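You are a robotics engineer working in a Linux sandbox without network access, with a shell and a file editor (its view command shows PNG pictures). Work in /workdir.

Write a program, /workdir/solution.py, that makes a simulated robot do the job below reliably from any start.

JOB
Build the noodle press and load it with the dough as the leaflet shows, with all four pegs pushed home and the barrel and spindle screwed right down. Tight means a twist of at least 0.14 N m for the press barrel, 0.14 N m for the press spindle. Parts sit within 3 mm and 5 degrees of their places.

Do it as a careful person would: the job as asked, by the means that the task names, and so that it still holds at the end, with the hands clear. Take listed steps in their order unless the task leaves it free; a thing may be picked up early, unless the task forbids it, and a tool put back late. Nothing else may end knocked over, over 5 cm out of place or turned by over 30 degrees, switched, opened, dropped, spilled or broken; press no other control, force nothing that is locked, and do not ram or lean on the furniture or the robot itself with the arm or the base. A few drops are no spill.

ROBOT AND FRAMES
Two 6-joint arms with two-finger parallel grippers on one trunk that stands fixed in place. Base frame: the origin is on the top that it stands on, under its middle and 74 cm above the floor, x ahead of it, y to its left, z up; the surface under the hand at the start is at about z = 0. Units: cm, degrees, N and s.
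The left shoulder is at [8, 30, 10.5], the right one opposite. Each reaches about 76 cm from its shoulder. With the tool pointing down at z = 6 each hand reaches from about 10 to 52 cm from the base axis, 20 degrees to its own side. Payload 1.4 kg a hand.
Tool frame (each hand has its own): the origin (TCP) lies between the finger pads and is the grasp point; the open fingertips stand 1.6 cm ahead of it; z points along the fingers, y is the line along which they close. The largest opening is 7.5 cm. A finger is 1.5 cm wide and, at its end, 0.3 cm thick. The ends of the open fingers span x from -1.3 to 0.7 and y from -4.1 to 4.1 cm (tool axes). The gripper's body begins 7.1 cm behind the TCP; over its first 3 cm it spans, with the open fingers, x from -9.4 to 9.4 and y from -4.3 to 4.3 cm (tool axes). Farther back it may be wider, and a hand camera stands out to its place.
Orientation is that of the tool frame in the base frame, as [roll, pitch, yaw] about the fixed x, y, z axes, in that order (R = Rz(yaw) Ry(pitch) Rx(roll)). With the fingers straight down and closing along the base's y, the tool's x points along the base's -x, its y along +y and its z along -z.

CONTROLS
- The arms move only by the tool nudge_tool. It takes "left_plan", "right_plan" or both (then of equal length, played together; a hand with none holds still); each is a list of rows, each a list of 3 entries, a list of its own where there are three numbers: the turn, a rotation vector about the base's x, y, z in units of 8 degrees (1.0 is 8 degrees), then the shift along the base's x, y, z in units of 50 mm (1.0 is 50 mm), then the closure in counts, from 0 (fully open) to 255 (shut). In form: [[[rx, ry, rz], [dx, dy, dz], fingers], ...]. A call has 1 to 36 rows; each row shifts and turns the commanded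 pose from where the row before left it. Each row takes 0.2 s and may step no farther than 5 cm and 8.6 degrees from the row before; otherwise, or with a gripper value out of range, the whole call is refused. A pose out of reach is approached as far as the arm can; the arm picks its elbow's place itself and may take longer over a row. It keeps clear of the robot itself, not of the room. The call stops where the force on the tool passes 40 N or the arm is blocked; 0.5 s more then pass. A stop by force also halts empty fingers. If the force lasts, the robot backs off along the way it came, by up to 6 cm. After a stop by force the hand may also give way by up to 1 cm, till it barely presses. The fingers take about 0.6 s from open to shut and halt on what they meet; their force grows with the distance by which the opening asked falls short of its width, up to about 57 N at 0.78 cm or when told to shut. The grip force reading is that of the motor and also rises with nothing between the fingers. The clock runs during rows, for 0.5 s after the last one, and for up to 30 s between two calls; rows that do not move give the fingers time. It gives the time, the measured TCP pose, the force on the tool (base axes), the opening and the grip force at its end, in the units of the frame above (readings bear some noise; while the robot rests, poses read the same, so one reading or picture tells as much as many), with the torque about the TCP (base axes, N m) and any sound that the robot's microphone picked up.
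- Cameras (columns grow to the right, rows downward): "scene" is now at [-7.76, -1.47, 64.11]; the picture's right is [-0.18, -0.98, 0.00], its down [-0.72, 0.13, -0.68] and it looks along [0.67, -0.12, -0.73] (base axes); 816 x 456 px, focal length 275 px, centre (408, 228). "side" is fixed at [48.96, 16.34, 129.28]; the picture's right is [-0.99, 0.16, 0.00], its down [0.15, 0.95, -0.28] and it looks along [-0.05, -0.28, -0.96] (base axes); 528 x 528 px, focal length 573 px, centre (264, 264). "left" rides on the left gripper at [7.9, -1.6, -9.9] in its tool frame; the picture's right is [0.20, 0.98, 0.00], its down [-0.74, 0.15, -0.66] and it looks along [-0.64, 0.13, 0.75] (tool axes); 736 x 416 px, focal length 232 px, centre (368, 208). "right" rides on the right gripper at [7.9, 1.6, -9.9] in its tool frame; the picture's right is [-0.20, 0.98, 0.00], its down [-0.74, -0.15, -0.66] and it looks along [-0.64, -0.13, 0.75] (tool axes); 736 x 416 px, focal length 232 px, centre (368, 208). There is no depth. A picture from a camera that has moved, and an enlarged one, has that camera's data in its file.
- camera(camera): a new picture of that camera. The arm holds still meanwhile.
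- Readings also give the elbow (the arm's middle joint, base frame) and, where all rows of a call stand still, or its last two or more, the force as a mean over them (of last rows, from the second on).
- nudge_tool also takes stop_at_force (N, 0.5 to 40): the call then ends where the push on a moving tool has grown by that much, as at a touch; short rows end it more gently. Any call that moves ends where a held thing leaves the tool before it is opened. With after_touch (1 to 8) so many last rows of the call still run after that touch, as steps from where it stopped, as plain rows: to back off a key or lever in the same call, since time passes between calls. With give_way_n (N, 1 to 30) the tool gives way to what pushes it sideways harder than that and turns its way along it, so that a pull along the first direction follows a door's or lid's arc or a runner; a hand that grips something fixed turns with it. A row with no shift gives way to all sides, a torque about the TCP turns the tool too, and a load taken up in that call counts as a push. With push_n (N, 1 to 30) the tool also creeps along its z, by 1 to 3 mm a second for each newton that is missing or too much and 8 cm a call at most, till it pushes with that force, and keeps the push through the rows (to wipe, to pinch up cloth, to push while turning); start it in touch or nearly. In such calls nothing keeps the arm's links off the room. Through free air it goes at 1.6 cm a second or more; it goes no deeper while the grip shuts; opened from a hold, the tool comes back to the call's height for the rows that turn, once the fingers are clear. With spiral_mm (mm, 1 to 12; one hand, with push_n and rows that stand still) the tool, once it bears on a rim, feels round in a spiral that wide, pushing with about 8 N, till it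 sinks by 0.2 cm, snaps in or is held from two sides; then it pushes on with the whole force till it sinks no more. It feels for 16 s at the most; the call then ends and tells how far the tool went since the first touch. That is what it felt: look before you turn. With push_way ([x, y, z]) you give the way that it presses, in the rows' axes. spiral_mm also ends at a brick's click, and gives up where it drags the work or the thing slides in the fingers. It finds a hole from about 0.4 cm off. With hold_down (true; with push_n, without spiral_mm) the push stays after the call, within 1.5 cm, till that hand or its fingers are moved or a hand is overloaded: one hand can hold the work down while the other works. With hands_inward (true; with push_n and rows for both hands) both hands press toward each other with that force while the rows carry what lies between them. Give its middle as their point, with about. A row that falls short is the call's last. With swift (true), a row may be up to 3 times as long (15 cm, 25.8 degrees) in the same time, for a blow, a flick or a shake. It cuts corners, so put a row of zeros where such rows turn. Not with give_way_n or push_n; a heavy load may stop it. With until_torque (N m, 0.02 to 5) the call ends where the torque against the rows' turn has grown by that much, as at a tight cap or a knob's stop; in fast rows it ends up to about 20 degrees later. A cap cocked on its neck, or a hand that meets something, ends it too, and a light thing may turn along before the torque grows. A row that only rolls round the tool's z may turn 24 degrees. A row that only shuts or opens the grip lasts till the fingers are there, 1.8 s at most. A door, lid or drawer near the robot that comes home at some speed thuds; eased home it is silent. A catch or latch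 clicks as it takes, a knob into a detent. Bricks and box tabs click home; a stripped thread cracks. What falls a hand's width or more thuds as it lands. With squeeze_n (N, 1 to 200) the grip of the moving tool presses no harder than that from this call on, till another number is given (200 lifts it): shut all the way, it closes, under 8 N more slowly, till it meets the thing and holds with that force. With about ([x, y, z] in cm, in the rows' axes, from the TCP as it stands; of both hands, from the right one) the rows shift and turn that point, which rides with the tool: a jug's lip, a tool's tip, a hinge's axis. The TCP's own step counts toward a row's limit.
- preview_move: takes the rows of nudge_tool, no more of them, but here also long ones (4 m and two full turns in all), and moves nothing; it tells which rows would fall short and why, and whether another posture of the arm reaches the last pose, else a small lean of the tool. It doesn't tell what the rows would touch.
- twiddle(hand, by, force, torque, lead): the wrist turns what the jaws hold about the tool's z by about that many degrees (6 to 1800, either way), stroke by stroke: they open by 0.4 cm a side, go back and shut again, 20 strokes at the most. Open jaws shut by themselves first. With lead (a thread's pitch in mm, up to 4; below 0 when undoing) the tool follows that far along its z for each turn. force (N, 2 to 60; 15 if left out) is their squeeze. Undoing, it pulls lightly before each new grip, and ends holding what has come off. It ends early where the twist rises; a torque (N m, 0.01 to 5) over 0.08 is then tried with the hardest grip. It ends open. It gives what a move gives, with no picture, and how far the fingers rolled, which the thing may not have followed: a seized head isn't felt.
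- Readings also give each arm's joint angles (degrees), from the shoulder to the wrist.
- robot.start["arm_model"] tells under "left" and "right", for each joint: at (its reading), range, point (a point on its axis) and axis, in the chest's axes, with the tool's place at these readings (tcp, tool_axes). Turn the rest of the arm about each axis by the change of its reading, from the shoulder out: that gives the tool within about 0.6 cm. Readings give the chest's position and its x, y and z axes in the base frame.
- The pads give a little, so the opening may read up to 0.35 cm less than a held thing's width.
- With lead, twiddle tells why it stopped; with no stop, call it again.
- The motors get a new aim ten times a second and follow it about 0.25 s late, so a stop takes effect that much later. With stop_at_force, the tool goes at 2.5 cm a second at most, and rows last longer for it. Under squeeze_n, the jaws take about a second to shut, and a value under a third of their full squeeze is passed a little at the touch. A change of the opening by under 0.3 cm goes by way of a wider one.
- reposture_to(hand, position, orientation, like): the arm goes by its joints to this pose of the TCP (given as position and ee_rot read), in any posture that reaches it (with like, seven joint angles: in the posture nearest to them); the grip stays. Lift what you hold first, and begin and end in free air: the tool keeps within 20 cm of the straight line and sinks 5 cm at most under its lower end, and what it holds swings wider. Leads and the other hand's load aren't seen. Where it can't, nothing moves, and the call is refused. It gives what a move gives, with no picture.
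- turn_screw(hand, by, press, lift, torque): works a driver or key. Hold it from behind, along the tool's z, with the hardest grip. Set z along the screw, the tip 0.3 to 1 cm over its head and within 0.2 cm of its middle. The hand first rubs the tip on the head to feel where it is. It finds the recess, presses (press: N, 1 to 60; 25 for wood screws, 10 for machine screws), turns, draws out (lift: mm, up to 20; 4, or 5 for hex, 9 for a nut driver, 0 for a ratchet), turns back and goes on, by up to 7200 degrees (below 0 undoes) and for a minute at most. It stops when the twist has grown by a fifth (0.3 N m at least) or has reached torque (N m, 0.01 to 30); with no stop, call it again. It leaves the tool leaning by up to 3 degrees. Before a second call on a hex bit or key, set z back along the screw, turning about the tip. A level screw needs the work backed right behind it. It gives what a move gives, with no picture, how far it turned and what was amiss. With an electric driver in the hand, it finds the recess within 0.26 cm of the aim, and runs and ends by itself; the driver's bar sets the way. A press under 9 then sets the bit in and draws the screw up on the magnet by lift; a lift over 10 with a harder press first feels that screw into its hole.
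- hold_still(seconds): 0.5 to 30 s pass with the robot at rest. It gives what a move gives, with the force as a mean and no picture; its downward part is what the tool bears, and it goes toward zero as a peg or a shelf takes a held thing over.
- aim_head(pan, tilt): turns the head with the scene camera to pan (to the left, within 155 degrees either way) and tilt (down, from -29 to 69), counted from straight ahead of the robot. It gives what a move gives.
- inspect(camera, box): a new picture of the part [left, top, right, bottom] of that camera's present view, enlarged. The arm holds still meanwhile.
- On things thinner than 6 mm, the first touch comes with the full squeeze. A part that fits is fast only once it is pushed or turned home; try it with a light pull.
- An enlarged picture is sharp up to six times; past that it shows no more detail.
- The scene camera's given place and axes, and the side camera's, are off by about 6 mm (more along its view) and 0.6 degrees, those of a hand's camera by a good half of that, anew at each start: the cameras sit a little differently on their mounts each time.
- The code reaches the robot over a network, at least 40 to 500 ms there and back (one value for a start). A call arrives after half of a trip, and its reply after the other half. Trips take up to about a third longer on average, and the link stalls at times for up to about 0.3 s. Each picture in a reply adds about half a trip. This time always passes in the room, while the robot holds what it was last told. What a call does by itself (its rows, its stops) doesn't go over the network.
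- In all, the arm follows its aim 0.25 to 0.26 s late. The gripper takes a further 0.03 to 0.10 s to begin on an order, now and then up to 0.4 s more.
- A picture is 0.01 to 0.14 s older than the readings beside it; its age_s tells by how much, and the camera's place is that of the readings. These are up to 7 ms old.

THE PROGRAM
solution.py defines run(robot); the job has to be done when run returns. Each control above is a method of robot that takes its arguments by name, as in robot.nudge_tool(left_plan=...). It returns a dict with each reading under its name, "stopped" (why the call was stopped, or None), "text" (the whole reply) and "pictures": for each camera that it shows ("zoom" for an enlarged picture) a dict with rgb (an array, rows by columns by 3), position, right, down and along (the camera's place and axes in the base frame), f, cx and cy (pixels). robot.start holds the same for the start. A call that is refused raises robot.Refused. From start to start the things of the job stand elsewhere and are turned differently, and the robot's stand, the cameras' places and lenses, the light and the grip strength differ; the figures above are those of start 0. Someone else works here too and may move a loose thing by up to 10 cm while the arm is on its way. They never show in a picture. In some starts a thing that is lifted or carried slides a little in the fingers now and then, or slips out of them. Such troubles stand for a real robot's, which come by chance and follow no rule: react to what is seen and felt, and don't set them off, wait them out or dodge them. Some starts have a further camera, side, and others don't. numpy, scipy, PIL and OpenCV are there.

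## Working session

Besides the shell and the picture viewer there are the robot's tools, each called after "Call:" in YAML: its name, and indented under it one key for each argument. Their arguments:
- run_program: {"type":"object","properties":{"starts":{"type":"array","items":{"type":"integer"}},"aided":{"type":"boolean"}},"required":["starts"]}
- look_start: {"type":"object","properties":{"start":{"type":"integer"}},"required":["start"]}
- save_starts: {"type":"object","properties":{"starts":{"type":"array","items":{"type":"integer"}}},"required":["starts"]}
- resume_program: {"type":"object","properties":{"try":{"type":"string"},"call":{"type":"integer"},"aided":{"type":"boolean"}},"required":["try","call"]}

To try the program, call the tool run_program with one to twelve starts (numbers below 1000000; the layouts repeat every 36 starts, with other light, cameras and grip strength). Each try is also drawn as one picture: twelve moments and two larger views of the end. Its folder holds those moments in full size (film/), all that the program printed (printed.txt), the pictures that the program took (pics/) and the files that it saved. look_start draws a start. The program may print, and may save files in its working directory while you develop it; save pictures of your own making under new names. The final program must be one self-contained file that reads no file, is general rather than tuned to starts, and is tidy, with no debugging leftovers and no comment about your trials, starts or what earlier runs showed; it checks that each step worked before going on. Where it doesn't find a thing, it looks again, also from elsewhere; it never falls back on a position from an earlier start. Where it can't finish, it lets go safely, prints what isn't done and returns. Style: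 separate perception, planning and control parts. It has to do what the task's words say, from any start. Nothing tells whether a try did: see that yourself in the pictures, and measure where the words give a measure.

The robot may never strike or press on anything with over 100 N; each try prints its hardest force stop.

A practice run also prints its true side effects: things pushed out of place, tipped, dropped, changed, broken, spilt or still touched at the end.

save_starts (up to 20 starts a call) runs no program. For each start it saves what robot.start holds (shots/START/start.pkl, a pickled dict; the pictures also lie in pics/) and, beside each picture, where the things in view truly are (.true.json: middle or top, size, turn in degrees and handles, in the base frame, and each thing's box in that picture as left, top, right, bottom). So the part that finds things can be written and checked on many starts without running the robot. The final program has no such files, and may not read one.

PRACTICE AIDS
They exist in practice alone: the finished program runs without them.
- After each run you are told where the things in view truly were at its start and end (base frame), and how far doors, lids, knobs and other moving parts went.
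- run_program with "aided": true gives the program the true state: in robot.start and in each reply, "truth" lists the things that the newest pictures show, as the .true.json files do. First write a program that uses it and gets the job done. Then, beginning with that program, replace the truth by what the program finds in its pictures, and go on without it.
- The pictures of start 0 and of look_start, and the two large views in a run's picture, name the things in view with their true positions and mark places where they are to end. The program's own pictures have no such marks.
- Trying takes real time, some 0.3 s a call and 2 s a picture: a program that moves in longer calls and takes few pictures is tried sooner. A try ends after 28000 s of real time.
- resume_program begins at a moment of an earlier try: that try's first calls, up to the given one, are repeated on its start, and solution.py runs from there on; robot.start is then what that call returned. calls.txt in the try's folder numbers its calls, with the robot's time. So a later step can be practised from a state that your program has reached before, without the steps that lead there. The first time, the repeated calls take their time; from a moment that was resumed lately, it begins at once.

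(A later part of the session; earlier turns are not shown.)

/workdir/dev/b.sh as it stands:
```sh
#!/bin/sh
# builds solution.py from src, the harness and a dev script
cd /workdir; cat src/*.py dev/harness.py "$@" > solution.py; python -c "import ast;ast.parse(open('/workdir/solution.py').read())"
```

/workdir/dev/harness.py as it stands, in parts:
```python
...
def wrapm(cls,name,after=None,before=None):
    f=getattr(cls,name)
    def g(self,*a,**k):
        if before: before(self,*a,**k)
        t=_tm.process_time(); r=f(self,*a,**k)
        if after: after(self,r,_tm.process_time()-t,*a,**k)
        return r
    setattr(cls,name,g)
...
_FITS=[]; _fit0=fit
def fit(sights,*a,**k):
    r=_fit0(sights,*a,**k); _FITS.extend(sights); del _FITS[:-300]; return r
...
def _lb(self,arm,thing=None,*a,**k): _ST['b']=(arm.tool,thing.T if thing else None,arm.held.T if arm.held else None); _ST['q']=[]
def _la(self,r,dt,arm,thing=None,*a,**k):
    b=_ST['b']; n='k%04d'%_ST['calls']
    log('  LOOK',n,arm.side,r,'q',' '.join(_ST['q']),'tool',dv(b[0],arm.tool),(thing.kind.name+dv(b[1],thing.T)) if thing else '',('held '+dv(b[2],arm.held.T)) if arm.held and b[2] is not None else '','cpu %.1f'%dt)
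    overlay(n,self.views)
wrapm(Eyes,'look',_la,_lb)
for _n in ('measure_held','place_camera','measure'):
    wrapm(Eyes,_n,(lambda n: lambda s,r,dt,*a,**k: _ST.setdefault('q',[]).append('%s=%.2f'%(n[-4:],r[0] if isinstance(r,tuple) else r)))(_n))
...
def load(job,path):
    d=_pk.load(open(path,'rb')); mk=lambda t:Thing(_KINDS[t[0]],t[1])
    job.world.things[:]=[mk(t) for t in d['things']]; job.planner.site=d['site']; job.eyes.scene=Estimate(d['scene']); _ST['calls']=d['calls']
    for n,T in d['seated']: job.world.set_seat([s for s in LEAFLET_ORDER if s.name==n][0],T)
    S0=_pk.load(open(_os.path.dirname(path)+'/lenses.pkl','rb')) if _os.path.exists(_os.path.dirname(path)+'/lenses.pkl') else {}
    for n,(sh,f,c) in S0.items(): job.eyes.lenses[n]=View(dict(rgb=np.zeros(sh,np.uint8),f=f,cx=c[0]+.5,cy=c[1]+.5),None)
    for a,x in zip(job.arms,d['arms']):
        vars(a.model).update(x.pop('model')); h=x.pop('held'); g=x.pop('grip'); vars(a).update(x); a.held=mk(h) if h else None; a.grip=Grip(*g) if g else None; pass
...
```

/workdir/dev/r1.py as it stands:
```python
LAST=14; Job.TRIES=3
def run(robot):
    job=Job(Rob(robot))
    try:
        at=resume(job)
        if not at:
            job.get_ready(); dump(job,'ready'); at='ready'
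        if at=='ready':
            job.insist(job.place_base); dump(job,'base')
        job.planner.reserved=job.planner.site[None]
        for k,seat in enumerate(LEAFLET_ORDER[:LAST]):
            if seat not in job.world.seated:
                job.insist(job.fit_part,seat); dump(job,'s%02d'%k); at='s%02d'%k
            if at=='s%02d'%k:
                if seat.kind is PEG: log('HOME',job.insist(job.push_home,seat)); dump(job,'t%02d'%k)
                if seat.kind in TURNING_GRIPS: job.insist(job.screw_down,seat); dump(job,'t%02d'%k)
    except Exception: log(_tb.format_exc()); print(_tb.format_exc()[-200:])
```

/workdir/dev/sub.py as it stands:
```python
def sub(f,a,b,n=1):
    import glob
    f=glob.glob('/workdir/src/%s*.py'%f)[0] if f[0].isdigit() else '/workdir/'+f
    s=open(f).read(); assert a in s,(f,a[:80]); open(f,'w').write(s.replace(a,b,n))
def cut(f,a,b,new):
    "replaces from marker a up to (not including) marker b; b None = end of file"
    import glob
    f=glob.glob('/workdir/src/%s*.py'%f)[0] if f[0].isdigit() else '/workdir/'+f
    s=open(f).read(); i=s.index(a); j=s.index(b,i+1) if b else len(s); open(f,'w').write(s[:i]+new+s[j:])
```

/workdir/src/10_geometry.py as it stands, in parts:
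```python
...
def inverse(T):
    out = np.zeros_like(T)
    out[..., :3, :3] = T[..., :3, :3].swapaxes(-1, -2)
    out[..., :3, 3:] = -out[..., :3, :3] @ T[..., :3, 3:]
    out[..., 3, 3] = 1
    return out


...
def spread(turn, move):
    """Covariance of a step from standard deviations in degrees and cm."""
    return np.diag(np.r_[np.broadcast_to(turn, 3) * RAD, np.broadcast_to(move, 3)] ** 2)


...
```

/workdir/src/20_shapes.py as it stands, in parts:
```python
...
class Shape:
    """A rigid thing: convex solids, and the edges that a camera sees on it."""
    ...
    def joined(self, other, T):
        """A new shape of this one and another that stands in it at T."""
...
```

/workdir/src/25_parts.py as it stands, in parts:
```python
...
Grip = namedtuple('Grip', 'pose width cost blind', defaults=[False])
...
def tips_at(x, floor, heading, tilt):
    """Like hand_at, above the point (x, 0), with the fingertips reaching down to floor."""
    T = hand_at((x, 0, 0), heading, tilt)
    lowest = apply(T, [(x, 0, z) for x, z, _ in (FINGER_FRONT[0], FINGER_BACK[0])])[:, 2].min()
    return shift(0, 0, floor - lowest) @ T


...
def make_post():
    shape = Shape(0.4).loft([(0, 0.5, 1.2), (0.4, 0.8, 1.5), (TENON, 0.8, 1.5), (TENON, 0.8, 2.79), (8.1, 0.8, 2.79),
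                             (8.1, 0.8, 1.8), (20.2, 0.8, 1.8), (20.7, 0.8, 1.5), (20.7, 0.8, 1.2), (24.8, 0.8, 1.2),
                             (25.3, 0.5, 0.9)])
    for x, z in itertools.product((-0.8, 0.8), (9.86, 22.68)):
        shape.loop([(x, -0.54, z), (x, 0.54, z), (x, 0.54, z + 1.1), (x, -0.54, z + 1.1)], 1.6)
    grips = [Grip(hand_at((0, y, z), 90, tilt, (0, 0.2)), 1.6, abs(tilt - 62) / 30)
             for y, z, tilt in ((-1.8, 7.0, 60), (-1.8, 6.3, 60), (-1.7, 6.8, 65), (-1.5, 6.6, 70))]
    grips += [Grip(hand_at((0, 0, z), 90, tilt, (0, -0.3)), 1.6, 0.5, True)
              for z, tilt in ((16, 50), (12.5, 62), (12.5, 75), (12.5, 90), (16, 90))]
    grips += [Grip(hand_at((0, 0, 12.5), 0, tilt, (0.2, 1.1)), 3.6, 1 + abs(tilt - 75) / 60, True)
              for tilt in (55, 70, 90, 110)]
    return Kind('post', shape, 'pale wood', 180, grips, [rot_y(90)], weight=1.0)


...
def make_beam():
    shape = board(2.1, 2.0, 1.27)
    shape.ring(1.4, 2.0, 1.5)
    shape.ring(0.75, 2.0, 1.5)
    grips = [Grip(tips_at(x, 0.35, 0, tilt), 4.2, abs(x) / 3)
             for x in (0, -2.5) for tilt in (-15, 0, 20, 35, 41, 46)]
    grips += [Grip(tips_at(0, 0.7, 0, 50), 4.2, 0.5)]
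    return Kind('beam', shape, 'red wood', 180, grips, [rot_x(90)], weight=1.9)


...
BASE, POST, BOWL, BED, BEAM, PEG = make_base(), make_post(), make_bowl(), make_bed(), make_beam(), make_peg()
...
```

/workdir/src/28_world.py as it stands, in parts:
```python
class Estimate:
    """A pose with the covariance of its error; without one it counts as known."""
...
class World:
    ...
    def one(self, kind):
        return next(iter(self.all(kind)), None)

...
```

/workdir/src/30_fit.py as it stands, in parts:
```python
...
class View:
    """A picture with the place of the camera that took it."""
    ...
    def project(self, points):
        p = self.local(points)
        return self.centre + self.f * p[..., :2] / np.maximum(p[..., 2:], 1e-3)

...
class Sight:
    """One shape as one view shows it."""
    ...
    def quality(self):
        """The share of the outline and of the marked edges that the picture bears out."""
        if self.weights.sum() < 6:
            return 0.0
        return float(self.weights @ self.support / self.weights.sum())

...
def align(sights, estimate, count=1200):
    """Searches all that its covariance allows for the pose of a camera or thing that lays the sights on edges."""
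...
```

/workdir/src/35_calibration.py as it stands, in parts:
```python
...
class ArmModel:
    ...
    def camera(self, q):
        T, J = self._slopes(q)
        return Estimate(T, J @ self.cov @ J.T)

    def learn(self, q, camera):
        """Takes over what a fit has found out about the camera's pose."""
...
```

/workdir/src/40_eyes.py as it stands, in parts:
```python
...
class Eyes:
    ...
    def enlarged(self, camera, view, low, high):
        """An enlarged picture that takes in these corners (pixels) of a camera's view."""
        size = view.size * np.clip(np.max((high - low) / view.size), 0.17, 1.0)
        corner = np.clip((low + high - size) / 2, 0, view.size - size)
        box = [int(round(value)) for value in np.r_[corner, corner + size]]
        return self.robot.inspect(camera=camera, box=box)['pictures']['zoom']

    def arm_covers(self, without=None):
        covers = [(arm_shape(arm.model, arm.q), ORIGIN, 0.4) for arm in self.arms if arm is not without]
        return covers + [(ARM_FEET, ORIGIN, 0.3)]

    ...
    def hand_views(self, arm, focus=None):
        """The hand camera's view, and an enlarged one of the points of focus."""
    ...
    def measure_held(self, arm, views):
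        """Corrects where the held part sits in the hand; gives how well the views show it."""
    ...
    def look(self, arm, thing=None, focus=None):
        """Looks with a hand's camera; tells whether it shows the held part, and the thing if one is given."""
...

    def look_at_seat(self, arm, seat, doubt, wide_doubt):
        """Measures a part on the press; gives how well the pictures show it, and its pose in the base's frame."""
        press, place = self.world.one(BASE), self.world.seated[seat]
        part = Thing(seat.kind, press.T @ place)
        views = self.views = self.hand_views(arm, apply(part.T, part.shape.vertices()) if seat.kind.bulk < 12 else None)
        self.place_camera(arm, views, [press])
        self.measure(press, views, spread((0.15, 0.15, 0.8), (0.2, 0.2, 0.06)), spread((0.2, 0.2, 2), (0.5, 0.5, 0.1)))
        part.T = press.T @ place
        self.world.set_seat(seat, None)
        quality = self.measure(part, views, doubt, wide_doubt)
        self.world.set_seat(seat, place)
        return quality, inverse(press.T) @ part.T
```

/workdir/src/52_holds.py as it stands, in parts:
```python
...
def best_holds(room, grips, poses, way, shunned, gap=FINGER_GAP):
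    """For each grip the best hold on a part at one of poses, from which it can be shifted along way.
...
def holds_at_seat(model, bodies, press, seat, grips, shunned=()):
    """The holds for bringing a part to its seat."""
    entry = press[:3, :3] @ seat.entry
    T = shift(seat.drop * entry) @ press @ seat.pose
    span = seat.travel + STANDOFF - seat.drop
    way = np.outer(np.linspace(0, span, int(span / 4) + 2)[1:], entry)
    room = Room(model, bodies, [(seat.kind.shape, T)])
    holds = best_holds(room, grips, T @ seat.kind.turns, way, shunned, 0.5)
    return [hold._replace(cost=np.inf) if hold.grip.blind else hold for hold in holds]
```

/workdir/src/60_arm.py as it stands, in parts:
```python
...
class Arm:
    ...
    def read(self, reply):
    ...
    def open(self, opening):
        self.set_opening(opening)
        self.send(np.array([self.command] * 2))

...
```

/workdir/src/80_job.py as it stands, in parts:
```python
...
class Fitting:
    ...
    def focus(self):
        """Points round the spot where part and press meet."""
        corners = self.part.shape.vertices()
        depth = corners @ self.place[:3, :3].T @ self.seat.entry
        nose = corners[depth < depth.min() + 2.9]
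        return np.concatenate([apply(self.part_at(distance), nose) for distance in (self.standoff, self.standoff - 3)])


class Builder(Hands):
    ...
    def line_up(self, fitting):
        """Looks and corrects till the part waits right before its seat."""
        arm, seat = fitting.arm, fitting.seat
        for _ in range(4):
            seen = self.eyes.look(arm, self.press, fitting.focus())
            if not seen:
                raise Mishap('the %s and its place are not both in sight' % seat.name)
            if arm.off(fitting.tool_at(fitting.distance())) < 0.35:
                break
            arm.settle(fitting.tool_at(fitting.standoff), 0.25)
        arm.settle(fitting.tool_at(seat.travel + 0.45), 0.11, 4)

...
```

View /workdir/pics/a.jpg

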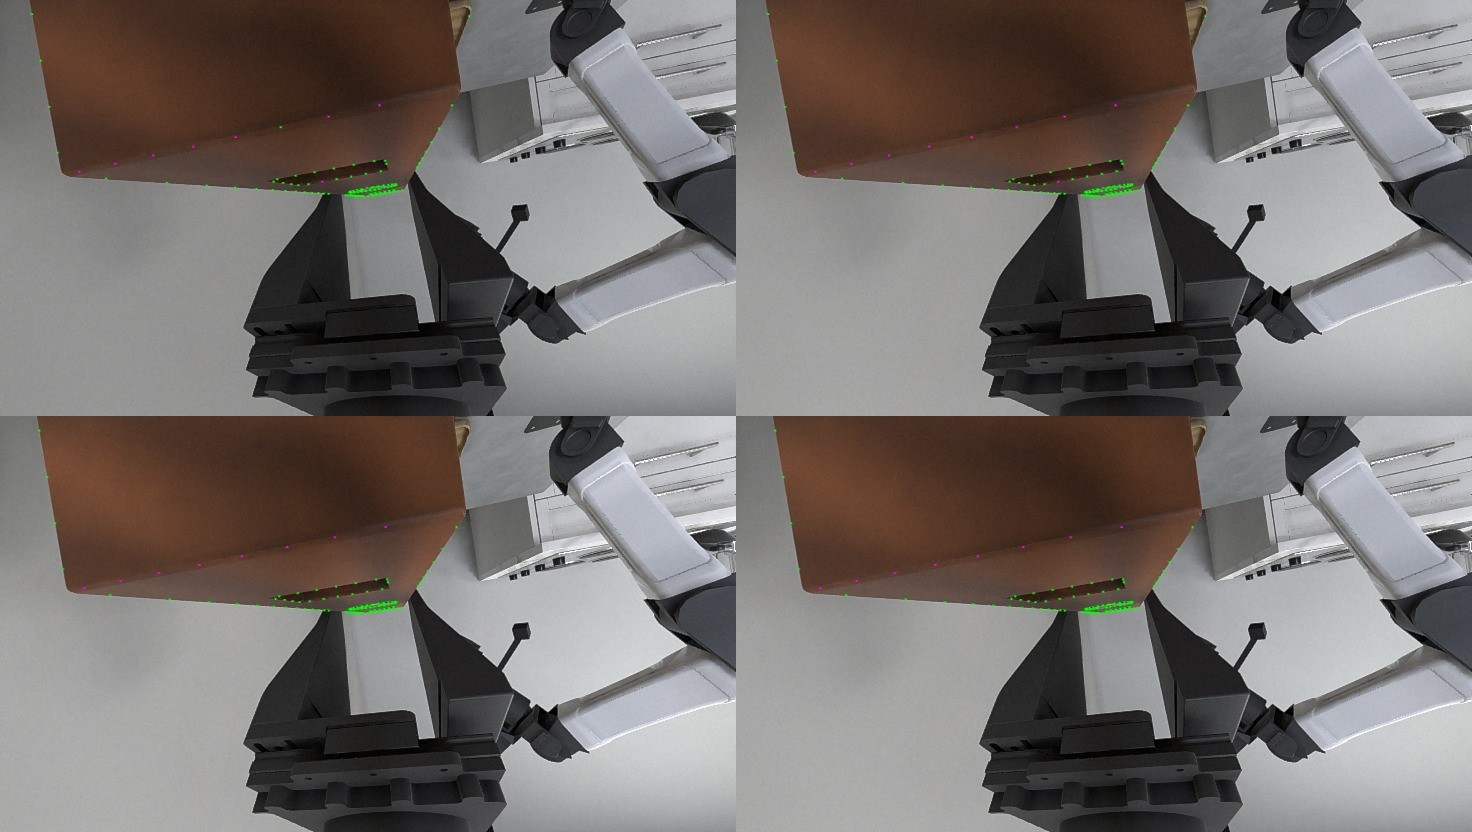

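```bash
cd /workdir; cat src/30_fit.py src/35_calibration.py
```

```text
# ======================================================================
# Perception: fitting the models to the edges in pictures
# ======================================================================

class View:
    """A picture with the place of the camera that took it."""
    COLOUR_AXES = np.array([[0.3, 0.5, 0.2], [1.3, -1.3, 0.0], [0.5, 0.5, -1.0]], np.float32)

    def __init__(self, picture, camera, covers=(), riders=()):
        self.rgb = picture['rgb']
        self.f = float(picture['f'])
        self.centre = np.array([picture['cx'], picture['cy']], float) - 0.5
        self.size = np.array(self.rgb.shape[1::-1])
        self.camera = camera
        self.covers = list(covers)     # (shape, pose, margin) of what may stand in the way
        self.riders = list(riders)     # the same for what rides with the camera, in its frame
        self._smooth, self._edges = {}, {}

    def seen_from(self, camera, covers):
        """The same picture in another frame."""
        other = copy.copy(self)
        other.camera, other.covers, other.riders = camera, covers, list(self.riders)
        return other

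    @property
    def eye(self):
        return self.camera.T[:3, 3]

    def local(self, points):
        return (np.asarray(points, float) - self.eye) @ self.camera.T[:3, :3]

    def project(self, points):
        p = self.local(points)
        return self.centre + self.f * p[..., :2] / np.maximum(p[..., 2:], 1e-3)

    def rays(self, pixels):
        p = (np.asarray(pixels, float) - self.centre) / self.f
        return np.concatenate([p, np.ones(p.shape[:-1] + (1,))], -1) @ self.camera.T[:3, :3].T

    def on_plane(self, pixels, z):
        rays = self.rays(pixels)
        return self.eye + rays * ((z - self.eye[2]) / np.minimum(rays[..., 2:], -1e-3))

    def inside(self, pixels, border=3):
        return np.all((pixels >= border) & (pixels <= self.size - 1 - border), -1)

    def pixels_per_cm(self, point):
        return self.f / max(self.local(point)[2], 3.0)

    def smooth(self, blur):
        """Brightness and two colour differences, blurred by about so many pixels."""
        blur = 0.7 * 1.6 ** max(0, round(np.log(max(blur, 0.7) / 0.7) / np.log(1.6)))
        if blur not in self._smooth:
            image = self.rgb.astype(np.float32) @ self.COLOUR_AXES.T
            self._smooth[blur] = cv2.GaussianBlur(image, (0, 0), blur)
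        return self._smooth[blur]

    def edge_map(self, cell):
        """The edges, in cells of about so many pixels."""
        level = max(0, round(np.log(max(cell, 1)) / np.log(1.6)))
        if level not in self._edges:
            self._edges[level] = EdgeMap(self, 1.6 ** level)
        return self._edges[level]

    def covered(self, points):
        hidden = np.zeros(len(points), bool)
        for shape, T, margin in self.covers + [(shape, self.camera.T @ T, m) for shape, T, m in self.riders]:
            back = inverse(T)
            hidden |= shape.hides(apply(back, self.eye), apply(back, points), margin)
        return hidden


class EdgeMap:
    """Coarse maps of edge strength by direction, for searching a wider area."""
    DIRECTIONS = 8

    def __init__(self, view, cell):
        self.cell = cell
        image = cv2.resize(view.smooth(0.7 * cell), None, fx=1 / cell, fy=1 / cell)
        gx, gy = (cv2.Sobel(image, cv2.CV_32F, *d) / 3 for d in ((1, 0), (0, 1)))
        xx, xy, yy = (gx * gx).sum(2), (gx * gy).sum(2), (gy * gy).sum(2)
        total = np.sqrt(xx + yy)
        maps = []
        for angle in np.arange(self.DIRECTIONS) * np.pi / self.DIRECTIONS:
            c, s = float(np.cos(angle)), float(np.sin(angle))
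            aligned = (c * c * xx + 2 * c * s * xy + s * s * yy) / (xx + yy + 1e-3)
            strength = total / (total + 20) * aligned ** 3
            maps.append(np.pad(cv2.GaussianBlur(strength, (0, 0), 0.8) - 0.6 * cv2.GaussianBlur(strength, (0, 0), 4), 1))
        self.maps = np.array(maps)

    def at(self, pixels, tangents):
        """How strong an edge there is at these pixels along these tangents."""
        cells = np.clip((pixels + 0.5) / self.cell + 1, 0, np.array(self.maps.shape[:0:-1]) - 1).astype(int)
        ways = np.round(np.arctan2(tangents[..., 0], -tangents[..., 1]) / np.pi * self.DIRECTIONS).astype(int)
        return self.maps[ways % self.DIRECTIONS, cells[..., 1], cells[..., 0]]


def sample(image, pixels):
    """The image's values at pixels given as an array of shape (rows, columns, 2)."""
    return cv2.remap(image, pixels.astype(np.float32), None, cv2.INTER_LINEAR, borderMode=cv2.BORDER_REPLICATE)


class Sight:
    """One shape as one view shows it."""
    CONTRAST = 9.0      # a step of so many grey levels counts as half an edge

    def __init__(self, view, shape, pose, others=()):
        self.view, self.shape, self.pose = view, shape, pose
        self.others = others           # (shape, estimate) of fitted things that may hide this one

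    def trace(self):
        """Works out which edge points are in sight, and their normals in the picture."""
        view, T = self.view, self.pose.T
        eye = apply(inverse(T), view.eye)
        points, tangents, weights = self.shape.edges(eye)
        world = apply(T, points)
        pixels = view.project(world)
        along = view.project(world + 0.1 * tangents @ T[:3, :3].T) - pixels
        stretch = np.linalg.norm(along, axis=1) * view.local(world)[:, 2] / (0.1 * view.f)
        keep = np.flatnonzero(view.inside(pixels) & (view.local(world)[:, 2] > 2) & (stretch > 0.15))
        keep = keep[~self.shape.hides(eye, points[keep])]
        keep = keep[~self.hidden(world[keep])]
        self.points, self.pixels = points[keep], pixels[keep]
        self.along = unit(along[keep])
        self.normals = self.along[:, ::-1] * [-1, 1]
        outline = self.shape.on_outline(eye, self.points, tangents[keep])
        self.weights = np.where(outline, 1.0, 0.6 * weights[keep]) * np.minimum(stretch[keep] + 0.2, 1)
        self.support = np.zeros(len(keep))
        return len(keep)

    def hidden(self, points):
        """Which points lie behind other things."""
        hidden = self.view.covered(points)
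        for shape, other in self.others:
            back = inverse(other.T)
            hidden |= shape.hides(apply(back, self.view.eye), apply(back, points))
        return hidden

    def search(self, reach):
        """Finds the three strongest edges within reach (pixels) across each point."""
        step = max(reach / 8, 0.6)
        count = int(np.ceil(reach / step)) + 3
        offsets = np.arange(-count, count + 1) * step
        image = self.view.smooth(step * 0.8)
        line = self.pixels[:, None] + offsets[None, :, None] * self.normals[:, None]
        values = sum(sample(image, line + k * max(step, 1.5) * self.along[:, None]) for k in (-1, 0, 1)) / 3
        rise = np.linalg.norm(values[:, 4:] + values[:, 3:-1] - values[:, 1:-3] - values[:, :-4], axis=2) / 2
        left, mid, right = rise[:, :-2], rise[:, 1:-1], rise[:, 2:]
        peaks = np.where((mid >= left) & (mid > right), mid, 0)
        fine = 0.5 * (left - right) / np.minimum(left - 2 * mid + right, -1e-3)
        best = np.argsort(-peaks, axis=1)[:, :3]
        found = np.take_along_axis(peaks, best, 1)
        self.offsets = np.take_along_axis(offsets[3:-3] + np.clip(fine, -0.5, 0.5) * step, best, 1)
        self.strengths = (found / (found + self.CONTRAST)) ** 2

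    def equations(self, sigma):
        """Residuals, their weights, and their gradients with respect to the world points."""
        view = self.view
        world = apply(self.pose.T, self.points)
        local = view.local(world)
        residuals = np.sum((view.project(world) - self.pixels) * self.normals, 1)[:, None] - self.offsets
        likely = self.strengths * np.exp(-0.5 * (residuals / sigma) ** 2)
        share = likely / (likely.sum(1, keepdims=True) + 0.08)
        self.support = share.sum(1)
        residual = (share * residuals).sum(1) / np.maximum(self.support, 1e-9)
        slope = np.c_[self.normals, -np.sum(self.normals * local[:, :2], 1) / local[:, 2]] * view.f / local[:, 2:]
        return world, residual, self.weights * self.support, slope @ view.camera.T[:3, :3].T

    def quality(self):
        """The share of the outline and of the marked edges that the picture bears out."""
        if self.weights.sum() < 6:
            return 0.0
        return float(self.weights @ self.support / self.weights.sum())

    def scale(self):
        return self.view.pixels_per_cm(apply(self.pose.T, self.shape.vertices().mean(0)))


def fit(sights, reaches=(0.4, 0.2, 0.1), priors=None):
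    """Moves the unknown poses of things and cameras till the models lie on the pictures' edges.

    Each estimate ends with its new covariance. priors maps an estimate to the pose that it
    is expected at, if that is not where it begins."""
    unknown = []
    for sight in sights:
        for estimate in (sight.pose, sight.view.camera):
            if estimate.cov is not None and estimate not in unknown:
                unknown.append(estimate)
    slot = {estimate: slice(6 * k, 6 * k + 6) for k, estimate in enumerate(unknown)}
    expected = {estimate: (priors or {}).get(estimate, estimate.T).copy() for estimate in unknown}
    stiffness = {estimate: np.linalg.inv(estimate.cov) for estimate in unknown}
    size = 6 * len(unknown)
    H = None
    for stage, reach in enumerate(reaches):
        seen = [sight for sight in sights if sight.trace()]
        pixels = [max(reach * sight.scale(), 2.4 + 1.2 * (len(reaches) - 1 - stage)) for sight in seen]
        for sight, span in zip(seen, pixels):
            sight.search(span)
        for share in (0.6, 0.45, 0.35, 0.3):
            H, g = np.zeros((size, size)), np.zeros(size)
            for estimate in unknown:
                H[slot[estimate], slot[estimate]] = stiffness[estimate]
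                g[slot[estimate]] = stiffness[estimate] @ step_between(expected[estimate], estimate.T)
            for sight, span in zip(seen, pixels):
                world, residual, weight, slope = sight.equations(share * span)
                J = np.zeros((len(world), size))
                for estimate, sign in ((sight.pose, 1), (sight.view.camera, -1)):
                    if estimate in slot:
                        J[:, slot[estimate]] = sign * np.c_[np.cross(world - estimate.T[:3, 3], slope), slope]
                weight = weight / (0.9 ** 2 + (0.04 * sight.scale()) ** 2)
                H += J.T @ (J * weight[:, None])
                g += J.T @ (weight * residual)
            if size:
                step = -np.linalg.solve(H, g)
                for estimate in unknown:
                    estimate.T = moved(estimate.T, step[slot[estimate]])
    if size:
        cov = np.linalg.inv(H)
        for estimate in unknown:
            estimate.cov = cov[slot[estimate], slot[estimate]]
    return [sight.quality() for sight in sights]


def align(sights, estimate, count=1200):
    """Searches all that its covariance allows for the pose of a camera or thing that lays the sights on edges."""
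    sights = [sight for sight in sights if sight.trace()]
    if not sights:
        return
    view, random = sights[0].view, np.random.default_rng(0)
    points = np.concatenate([apply(sight.pose.T, sight.points) for sight in sights])
    tangents, weights = (np.concatenate([getattr(sight, name) for sight in sights]) for name in ('along', 'weights'))
    chosen = random.permutation(len(points))[:350]
    points, tangents, weights = points[chosen], tangents[chosen], weights[chosen]
    root = np.linalg.cholesky(estimate.cov)

    def pixels(draws):
        motions = moved(estimate.T, draws @ root.T) @ inverse(estimate.T)
        return view.project(apply(inverse(motions) if estimate is view.camera else motions, points))

    draws = np.r_[np.zeros((1, 6)), 1.2 * random.normal(size=(count, 6))]
    scatter = np.median(np.linalg.norm(pixels(draws[:50]) - view.project(points), axis=-1))
    for width in (0.45, 0.3, 0.2, 0.12, 0.07):
        edges = view.edge_map(np.clip(0.3 * width * scatter, 1.5, 8))
        score = edges.at(pixels(draws), tangents) @ weights / (weights.sum() + 10) - 0.002 * np.sum(draws ** 2, 1)
        best = draws[np.argsort(-score)[:count // 30]]
        draws = np.r_[best, np.repeat(best, 12, 0) + width * random.normal(size=(12 * len(best), 6))]
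    estimate.T = moved(estimate.T, root @ best[0])


def locate(sights, estimate, doubt, wide_doubt, reaches, good=0.74):
    """Fits one thing to its sights; where that fits badly, a wider search may do better. Gives the quality."""
    start, results = estimate.T, []
    for wide in (False, True):
        estimate.T, estimate.cov = start, wide_doubt if wide else doubt
        if wide:
            align(sights[-1:], estimate, 400)
        results.append((fit(sights, reaches, {estimate: start})[-1] - 0.02 * wide, estimate.T))
        if results[-1][0] > good:
            break
    quality, estimate.T = max(results, key=lambda result: result[0])
    estimate.cov = None
    fit(sights, reaches[-1:])
    return quality


# ======================================================================
# Perception: where the arms truly are
# ======================================================================

class ArmModel:
    """Where an arm's links, hand and camera truly are, given what its motors read.

    The joints have offsets and bend under load, the foot stands a little off, and a small
    rest depends on the posture. The hand camera's pictures teach all of that."""
    OFFSET, BEND, FOOT, REST = (slice(k, k + 6) for k in range(0, 24, 6))
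    REST_SPREAD = spread(0.25, 0.15)

    def __init__(self, side):
        self.linkage = Linkage(side)
        s = self.linkage.sign
        self.mount = shift(7.9, -1.6 * s, -9.9) @ rot_z(90 - 11.6 * s) @ rot_x(-41.1)
        self.palm = np.r_[PALM_BALLS, camera_balls(self.mount[:3, 3])]
        self.load = 0.0
        self.state = np.r_[0, 0.3, 0, 0, 0, 0, 0, 0.045, 0.045, 0.33, 0.65, 0.1,
                           0, -0.97 * RAD, 0, 0, 0, -0.17, np.zeros(6)]
        self.cov = np.diag(np.r_[0.7, 0.4, 0.4, 2.0, 1.6, 2.3, 0.001, 0.02, 0.04, 0.1, 0.3, 0.3, np.zeros(12)] ** 2)
        self.cov[self.FOOT, self.FOOT] = spread((0.25, 0.35, 0.1), (0.9, 0.6, 0.25))
        self.cov[self.REST, self.REST] = self.REST_SPREAD

    def _footing(self, state):
        return moved(shift(self.linkage.foot), state[self.FOOT]) @ shift(-self.linkage.foot)

    def _bend(self, q, state):
        return state[self.OFFSET] + state[self.BEND] * self.linkage.gravity(q, self.load)

    def frames(self, q, state=None):
        state = self.state if state is None else state
        footing = self._footing(state)
        frames = [footing @ frame for frame in self.linkage.frames(q + self._bend(q, state))]
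        return frames[:6] + [moved(frames[6], state[self.REST])]

    def tool(self, q):
        return self.frames(q)[6]

    def solve(self, T):
        """The readings at which the tool is truly at these poses."""
        q = bent = self.linkage.solve(inverse(self._footing(self.state)) @ moved(T, -self.state[self.REST]))
        for _ in range(3):
            q = bent - self._bend(q, self.state)
        return q

    def _slopes(self, q):
        """The camera's pose, and how it changes with each number of the state."""
        poses = np.array([self.frames(q, self.state + d)[6] for d in np.r_[np.zeros((1, 24)), 1e-4 * np.eye(24)]])
        poses = poses @ self.mount
        return poses[0], step_between(poses[0], poses[1:]).T / 1e-4

    def camera(self, q):
        T, J = self._slopes(q)
        return Estimate(T, J @ self.cov @ J.T)

    def learn(self, q, camera):
        """Takes over what a fit has found out about the camera's pose."""
        T, J = self._slopes(q)
        before = J @ self.cov @ J.T
        gain = self.cov @ J.T @ np.linalg.inv(before)
        self.state = self.state + gain @ step_between(T, camera.T)
        self.cov = self.cov - gain @ (before - camera.cov) @ gain.T
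        self.state[self.REST] += step_between(self.tool(q), camera.T @ inverse(self.mount))

    def travel(self, q_from, q_to):
        """Forgets the posture's own error as the arm leaves that posture."""
        keep = np.ones(24)
        keep[self.REST] = kept = 0.97 * np.exp(-(length(q_to - q_from) / 45) ** 1.5)
        self.state = self.state * keep
        self.cov = self.cov * np.outer(keep, keep)
        self.cov[self.REST, self.REST] += (1 - kept ** 2) * self.REST_SPREAD
```

```bash
cd /workdir; cat src/32_finder.py
```

```text
# ======================================================================
# Perception: finding things
# ======================================================================

# Mean and spread of log(red / green), log(green / blue) and log(green), against the grey of the table.
COLOURS = {'red wood': ((0.42, 0.33, -0.75), (0.075, 0.12, 0.65)),
           'pale wood': ((0.27, 0.50, -0.2), (0.055, 0.085, 0.6)),
           'tray wood': ((0.16, 0.29, -0.1), (0.04, 0.06, 0.5)),
           'dark wood': ((0.18, 0.09, -1.0), (0.07, 0.09, 0.4)),
           'brass': ((0.33, 1.25, -0.4), (0.16, 0.36, 0.9)),
           'white': ((0.02, 0.05, 0.5), (0.05, 0.09, 0.35)),
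           'steel': ((0.0, -0.01, -0.3), (0.04, 0.05, 0.8))}
TABLE = np.array([(-6, -74), (68, 68)])


def grid(low, high, step):
    xs, ys = (np.arange(a, b + step / 2, step) for a, b in zip(low, high))
    return np.stack(np.meshgrid(xs, ys, [0.0]), -1).reshape(-1, 3)


class Colours:
    """How well each pixel of a view matches each material, from 0 to 1."""

    def __init__(self, view):
        self.view = view
        self.logs = np.log(cv2.GaussianBlur(view.rgb, (0, 0), 0.8).astype(np.float32) + 4)
        table = grid((5, -55), (66, 55), 1.0)
        table = table[view.inside(view.project(table)) & (view.local(table)[:, 2] > 3)]
        table = table[~view.covered(table)]
        values = sample(self.logs, view.project(table)[None])[0] if len(table) > 200 else self.logs[::8, ::8]
        values = values.reshape(-1, 3)
        for tolerance in (0.3, 0.1):
            self.grey = np.median(values, 0) if tolerance < 0.2 else np.zeros(3)
            tint = np.ptp(values - self.grey, axis=1)
            values = values[tint <= max(tolerance, np.percentile(tint, 5))]
        self.grey = np.median(values, 0)

    def match(self, colour, points):
        """The match at the pixels of points, given as an array of shape (rows, columns, 3)."""
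        pixels = self.view.project(points)
        cells = np.clip(np.round(pixels), 0, self.view.size - 1).astype(int)
        red, green, blue = np.moveaxis(self.logs[cells[..., 1], cells[..., 0]] - self.grey, -1, 0)
        mean, width = COLOURS[colour]
        off = sum(((value - m) / w) ** 2 for value, m, w in zip((red - green, green - blue, green), mean, width))
        return np.where(self.view.inside(pixels, 0), 1 / (1 + (off / 5) ** 3), 0.0)


def resting_spread(world, thing, move, turn):
    """How far a thing's pose may be off: it lies flat, unless it lies across a tray's rim."""
    corners = apply(thing.T, thing.shape.vertices())
    floors = world.floor_at(corners[corners[:, 2] < corners[:, 2].min() + 1.2])
    leans = thing.kind in KIT and (np.ptp(floors) > 0 or 4 < tilt_of(thing.T) < 170)
    tilt, rise = (5.0, 0.35) if leans else (0.15, 0.04)
    if thing.kind.period == 0 and abs(thing.T[2, 2]) > 0.9:
        turn = 0.01
    return spread((tilt, tilt, turn), (move, move, rise))


class Finder:
    """Finds things in a view by their colours and edges."""

    def __init__(self, view, world):
        self.view, self.world, self.colours = view, world, Colours(view)

    def guesses(self, kind, rest, area):
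        """The few poses in an area at which a thing that rests so looks most likely."""
        view, size = self.view, np.ptp(apply(rest, kind.shape.vertices()), axis=0)
        step = float(np.clip(size[:2].min() / 8, 0.4, 0.7)) if kind in KIT else 1.0
        spots = grid(*area, step)
        spots[:, 2] = self.world.floor_at(spots) * (kind in KIT)
        middles = spots + UP * size[2] / 2
        around = grid((-1, -1), (1, 1), 1) * size[:2].min() * 0.3
        likely = (self.colours.match(kind.colour, middles[:, None] + around).mean(1) > 0.15)
        spots = spots[likely & (view.local(middles)[:, 2] > 4)]
        spots = spots[~view.covered(spots + UP * size[2] / 2)]
        if kind.period == 0 and abs(rest[2, 2]) > 0.9:
            sight_lines = spots - view.eye
            poses = shift(spots) @ rot_z(np.arctan2(sight_lines[:, 1], sight_lines[:, 0]) / RAD) @ rest
        else:
            pace = min(15.0, 1.5 * step / (size[:2].max() / 2) / RAD)
            yaws = np.arange(0, kind.period if rest is ORIGIN else 360, pace) if kind in KIT else np.arange(-130, -50, pace)
            poses = (shift(spots)[:, None] @ rot_z(yaws) @ rest).reshape(-1, 4, 4)
        colour = np.concatenate([self.colours.match(kind.colour, apply(some, kind.core)).mean(1)
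                                 for some in np.array_split(poses, len(poses) // 5000 + 1)])
        chosen = np.argsort(-colour)[:12000]
        chosen = chosen[colour[chosen] > 0.3]
        poses, score = poses[chosen], np.sqrt(colour[chosen])
        eyes = (inverse(poses) @ np.r_[view.eye, 1])[:, :3]
        _, groups = np.unique(np.round(unit(eyes) * 4) @ [1, 10, 100], return_inverse=True)
        for group in np.unique(groups):
            members = np.flatnonzero(groups == group)
            points, tangents, weights = kind.shape.visible_edges(eyes[members].mean(0), 90)
            pixels = view.project(apply(poses[members], points))
            ahead = view.project(apply(poses[members], points + 0.1 * tangents))
            edges = view.edge_map(0.75 * step * view.pixels_per_cm(poses[members[0], :3, 3]))
            score[members] *= edges.at(pixels, ahead - pixels) @ weights / weights.sum()
        picks = []
        if kind is POST and rest is ORIGIN:
            picks = [tray.T @ shift(x, 11, 0.6) for tray in self.world.all(FRAME_TRAY) for x in (-4.5, 4.5)]
        while len(picks) < 2 + 2 * KIT.get(kind, 1) and len(score) and score.max() > 0.04:
            picks.append(poses[score.argmax()])
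            near = np.linalg.norm(poses[:, :3, 3] - picks[-1][:3, 3], axis=1) < 3 * step
            score[near & (np.sum(poses[:, :3, :3] * picks[-1][:3, :3], (1, 2)) > 2)] = 0
        return picks

    def rate(self, thing, others):
        """Lays a thing on the view's edges, and tells how well the view bears it out, from 0 to 1."""
        sight = Sight(self.view, thing.shape, thing, [(other.shape, other) for other in others])
        doubt = resting_spread(self.world, thing, 0.5, 50 if thing.kind is SPINDLE else min(25, 150 / thing.kind.bulk))
        quality = locate([sight], thing, doubt, doubt, (0.35, 0.15))
        return quality * self.looks_like(thing, sight)

    def looks_like(self, thing, sight):
        """Near 1 if enough of the thing is in sight and has its colour."""
        core = apply(thing.T, thing.kind.core)
        seen = self.view.inside(self.view.project(core)) & ~sight.hidden(core)
        if seen.mean() < 0.3:
            return 0.0
        colour = self.colours.match(thing.kind.colour, core[seen]).mean()
        return float(min(1.0, 0.15 + 1.2 * colour) * min(1.0, 0.55 + 0.6 * seen.mean()))

    def shows(self, points, without=None):
        """Which points the view shows, for all that is known to stand in the way."""
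        others = [(thing.shape, thing) for thing in self.world.things if thing is not without]
        hidden = Sight(self.view, None, None, others).hidden(points)
        return self.view.inside(self.view.project(points)) & (self.view.local(points)[:, 2] > 3) & ~hidden

    def review(self):
        """Forgets the parts that the view should show and doesn't, and follows those that have shifted."""
        for part in self.world.all(*KIT):
            if self.shows(apply(part.T, part.kind.core), part).mean() > 0.6:
                seen = copy.copy(part)
                if self.rate(seen, [thing for thing in self.world.things if thing is not part]) < 0.42:
                    self.world.things.remove(part)
                elif length(seen.centre - part.centre) > 0.5:
                    part.T = seen.T

    def find_trays(self):
        """Finds both trays, and from them how high and how level the camera truly is."""
        trays = [Thing(kind, T) for kind, ys in ((FRAME_TRAY, (5, 66)), (FITTINGS_TRAY, (-60, -5)))
                 for T in self.guesses(kind, ORIGIN, np.c_[(24, 50), ys])[:1]]
        for tray in trays:
            tray.cov = resting_spread(self.world, tray, 3, 8)
        self.view.camera.cov = spread(0.7, 0.7)
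        qualities = fit([Sight(self.view, tray.shape, tray) for tray in trays], (1.2, 0.8, 0.5, 0.3, 0.15))
        self.view.camera.cov = None
        self.world.things += [Thing(tray.kind, tray.T) for tray, quality in zip(trays, qualities) if quality > 0.4]

    def find(self, wanted, area=TABLE):
        """Adds to the world what it finds of the wanted kinds, up to so many of each."""
        wanted, added = dict(wanted), []
        for lying, good in ((False, 0.54), (True, 0.6)):
            found = []
            for kind in (kind for kind, count in wanted.items() if count > 0):
                for rest in kind.rests[1:] if lying else kind.rests[:1]:
                    found += [self.world.new_thing(kind, T) for T in self.guesses(kind, rest, area)]
            rated = [(self.rate(thing, self.world.things), thing) for thing in found]
            for score, thing in sorted(rated, key=lambda pair: -pair[0] - 0.004 * pair[1].kind.bulk):
                if score > good - 0.1 and wanted[thing.kind] > 0 and not self.clashes(thing):
                    if self.rate(thing, self.world.things) > good and not self.clashes(thing):
                        self.world.things.append(thing)
                        added.append(thing)
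                        wanted[thing.kind] -= 1
        return added

    def clashes(self, thing):
        """Whether a thing would be off the table, inside another, or only another's picture."""
        core, eye = apply(thing.T, thing.kind.core), self.view.eye
        for shape, T in self.world.bodies():
            if np.mean(Obstacles([(shape, T)]).gap(core[:, None]) < -0.1) > (0.3 if shape is LEAFLET else 0.15):
                return True
        behind = eye + 2 * (core - eye)
        for other in self.world.things:
            if other.kind.colour == thing.kind.colour or (thing.kind is DIE and other.kind in (BED, BEAM, BASE)):
                back = inverse(other.T)
                if other.shape.hides(apply(back, eye), apply(back, behind)).mean() > 0.6:
                    return True
        return False
```

```bash
cd /workdir; export OMP_NUM_THREADS=1; cat > /tmp/e.py <<'EOF'
exec(open('/workdir/dev/sub.py').read())
sub('40','''    def look_at_seat(self''','''    def look_from_head(self, arm, focus):
        """Measures the held part against the press with the scene camera; tells whether it shows both."""
        if self.measure_held(arm, self.hand_views(arm)) < 0.3:
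            return False
        press, wide = self.world.one(BASE), self.lenses['scene']
        pixels = wide.project(focus)
        picture = self.enlarged('scene', wide, pixels.min(0) - 15, pixels.max(0) + 15)
        head, hand = Estimate(self.scene.T, spread(0.2, 0.3)), arm.model.camera(arm.q)
        view = View(picture, head, self.arm_covers())
        self.views = [view]
        load = Shape().joined(arm.held.shape, inverse(arm.model.mount) @ arm.held.T)
        sights = [Sight(view, press.shape, press, [(load, hand)]), Sight(view, load, hand, [(press.shape, press)])]
        starts, doubts = [head.T, hand.T], [head.cov, hand.cov]
        align(sights[:1], head, 400)
        align(sights[1:], hand, 400)
        seen = min(fit(sights, (0.4, 0.2, 0.1), {head: starts[0], hand: starts[1]})) > self.SEEN
        if seen:
            arm.model.learn(arm.q, hand)
        return seen

    def look_at_seat(self''')
sub('40','''        starts, doubts = [head.T, hand.T], [head.cov, hand.cov]
''','''        expected = {head: head.T, hand: hand.T}
''')
sub('40','{head: starts[0], hand: starts[1]}','expected')
sub('25','''    grips = [Grip(tips_at(x, 0.35, 0, tilt), 4.2, abs(x) / 3)
             for x in (0, -2.5) for tilt in (-15, 0, 20, 35, 41, 46)]
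    grips += [Grip(tips_at(0, 0.7, 0, 50), 4.2, 0.5)]''','''    grips = [Grip(tips_at(x, 0.35, 0, tilt), 4.2, abs(x) / 3, True)
             for x in (0, -2.5) for tilt in (-15, 0, 20, 35, 41, 46)]
    grips += [Grip(tips_at(0, 0.7, 0, 50), 4.2, 0.5, True)]''')
sub('25','1.6, 0.5, True)','1.6, 2.5, True)')
sub('25','3.6, 1 + abs(tilt - 75) / 60, True)','3.6, 3 + abs(tilt - 75) / 60, True)')
sub('52','''    holds = best_holds(room, grips, T @ seat.kind.turns, way, shunned, 0.5)
    return [hold._replace(cost=np.inf) if hold.grip.blind else hold for hold in holds]''','''    return best_holds(room, grips, T @ seat.kind.turns, way, shunned, 0.5)''')
sub('80','''            seen = self.eyes.look(arm, self.press, fitting.focus())
            if not seen:''','''            if not (self.eyes.look_from_head(arm, fitting.focus()) if arm.grip.blind
                    else self.eyes.look(arm, self.press, fitting.focus())):''')
sub('dev/harness.py',"wrapm(Eyes,'look',_la,_lb)","""wrapm(Eyes,'look',_la,_lb)
wrapm(Eyes,'look_from_head',lambda s,r,dt,arm,f:(_ST['q'].append('HEAD %s'%[round(x.quality(),2) for x in _FITS[-2:]]),_la(s,r,dt,arm)),lambda s,arm,f:_lb(s,arm))""")
EOF
python /tmp/e.py; dev/b.sh dev/r1.py
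```

```text
(no output)
```

Call:
resume_program:
  try: "025_start4"
  call: 782

```text
start 4: the program ran to its end; ended at 1680 s after 30 calls; force stops 0; side effects: np beam is still touched; picture: runs/028_start4/film.png
truly, at the start (base frame, cm): press base middle [53.3, 17.3, 1.6], turned -162.0 degrees; press post middle [48.8, 48.6, 13.3], turned -92.0 degrees; press post middle [48.6, 39.6, 13.3], turned -92.0 degrees; steel bowl middle [24.0, 1.1, 2.2], turned -81.0 degrees; press bed middle [26.7, 20.9, 1.3], turned 180.0 degrees; noodle die middle [8.6, -7.6, 0.8], turned 124.0 degrees; rice dough middle [29.4, -43.2, 1.4], turned -40.0 degrees; press plunger middle [41.4, -40.4, 2.4], turned -23.0 degrees; press beam middle [25.3, 45.3, 1.5], turned 81.0 degrees; press peg middle [25.6, -22.6, 1.4], turned 88.0 degrees; press peg middle [25.1, -29.7, 1.4], turned -65.0 degrees; press peg middle [23.7, -16.9, 1.4], turned 31.0 degrees; press peg middle [5.2, -16.1, 0.9], turned -92.0 degrees; press barrel middle [30.7, -22.5, 3.6], turned -90.0 degrees; press spindle middle [41.7, -27.1, 4.4], turned -136.0 degrees; fittings tray middle [32.2, -22.5, 1.6], turned -90.0 degrees
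truly, at the end (base frame, cm): press base middle [37.7, 5.3, 1.6], turned -91.0 degrees; press post middle [37.5, -2.7, 13.4], turned -92.0 degrees; press post middle [37.9, 13.3, 13.4], turned 88.0 degrees; steel bowl middle [37.6, 5.3, 5.0], turned -56.0 degrees; press bed middle [37.7, 5.3, 10.1], turned -92.0 degrees; press plunger middle [37.6, 5.3, 17.5], turned -45.0 degrees; press beam middle [37.5, 5.2, 28.4], turned -91.0 degrees; press peg middle [25.6, -22.6, 1.4], turned 88.0 degrees; press peg middle [37.4, -2.8, 11.5], turned 88.0 degrees; press peg middle [37.9, 13.3, 11.5], turned -92.0 degrees; press peg middle [5.2, -16.1, 0.9], turned -92.0 degrees; press barrel middle [37.7, 5.3, 13.7], turned -17.0 degrees; press spindle middle [41.7, -27.1, 4.4], turned -136.0 degrees; frame tray middle [37.7, 44.4, 1.4], turned -92.0 degrees; press leaflet middle [59.5, -20.0, 13.3], turned -90.0 degrees; fittings tray middle [32.2, -22.5, 1.6], turned -90.0 degrees
                                        ^^^^^^^^
  File "solution.py", line 852, in eye
    return self.camera.T[:3, 3]
           ^^^^^^^^^^^^^
AttributeError: 'NoneType' object has no attribute 'T'
```

```bash
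cd /workdir; cat > /tmp/e.py <<'EOF'
exec(open('/workdir/dev/sub.py').read())
sub('dev/harness.py',"cy=c[1]+.5),None)","cy=c[1]+.5),job.eyes.scene)")
EOF
python /tmp/e.py; dev/b.sh dev/r1.py
```

```text
(no output)
```

Call:
resume_program:
  try: "025_start4"
  call: 782

```text
start 4: the program ran to its end; ended at 1777 s after 90 calls; force stops 0; side effects: none; picture: runs/029_start4/film.png
truly, at the start (base frame, cm): press base middle [53.3, 17.3, 1.6], turned -162.0 degrees; press post middle [48.8, 48.6, 13.3], turned -92.0 degrees; press post middle [48.6, 39.6, 13.3], turned -92.0 degrees; steel bowl middle [24.0, 1.1, 2.2], turned -81.0 degrees; press bed middle [26.7, 20.9, 1.3], turned 180.0 degrees; noodle die middle [8.6, -7.6, 0.8], turned 124.0 degrees; rice dough middle [29.4, -43.2, 1.4], turned -40.0 degrees; press plunger middle [41.4, -40.4, 2.4], turned -23.0 degrees; press beam middle [25.3, 45.3, 1.5], turned 81.0 degrees; press peg middle [25.6, -22.6, 1.4], turned 88.0 degrees; press peg middle [25.1, -29.7, 1.4], turned -65.0 degrees; press peg middle [23.7, -16.9, 1.4], turned 31.0 degrees; press peg middle [5.2, -16.1, 0.9], turned -92.0 degrees; press barrel middle [30.7, -22.5, 3.6], turned -90.0 degrees; press spindle middle [41.7, -27.1, 4.4], turned -136.0 degrees; fittings tray middle [32.2, -22.5, 1.6], turned -90.0 degrees
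truly, at the end (base frame, cm): press base middle [37.7, 5.3, 1.6], turned -91.0 degrees; press post middle [37.5, -2.7, 13.4], turned -91.0 degrees; press post middle [37.9, 13.3, 13.4], turned 88.0 degrees; steel bowl middle [37.6, 5.3, 5.0], turned -56.0 degrees; press bed middle [37.7, 5.3, 10.1], turned -92.0 degrees; press plunger middle [37.6, 5.3, 17.5], turned -45.0 degrees; press beam middle [37.7, 5.3, 22.4], turned -92.0 degrees; press peg middle [37.5, -2.7, 24.3], turned 89.0 degrees; press peg middle [37.4, -2.7, 11.5], turned 88.0 degrees; press peg middle [37.9, 13.3, 11.5], turned -92.0 degrees; press peg middle [5.2, -16.1, 0.9], turned -92.0 degrees; press barrel middle [37.7, 5.3, 13.7], turned -17.0 degrees; press spindle middle [41.7, -27.1, 4.4], turned -136.0 degrees; frame tray middle [37.7, 44.4, 1.4], turned -92.0 degrees; fittings tray middle [32.2, -22.5, 1.6], turned -90.0 degrees; blue napkin middle [37.2, -70.8, 1.5], its own corners [[34.3, -61.8, 2.6], [29.8, -77.7, 0.1], [44.2, -75.4, 0.1], [44.4, -61.1, 0.1]], 29% lying open
's%02d'%k); at='s%02d'%k
    ~~~~~~~~~~^^^^^^^^^^^^^^^^^^^
  File "solution.py", line 2745, in insist
    raise Stuck(str(trouble))
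<run_path>.Stuck: no arm can take the peg and bring it to its place
```

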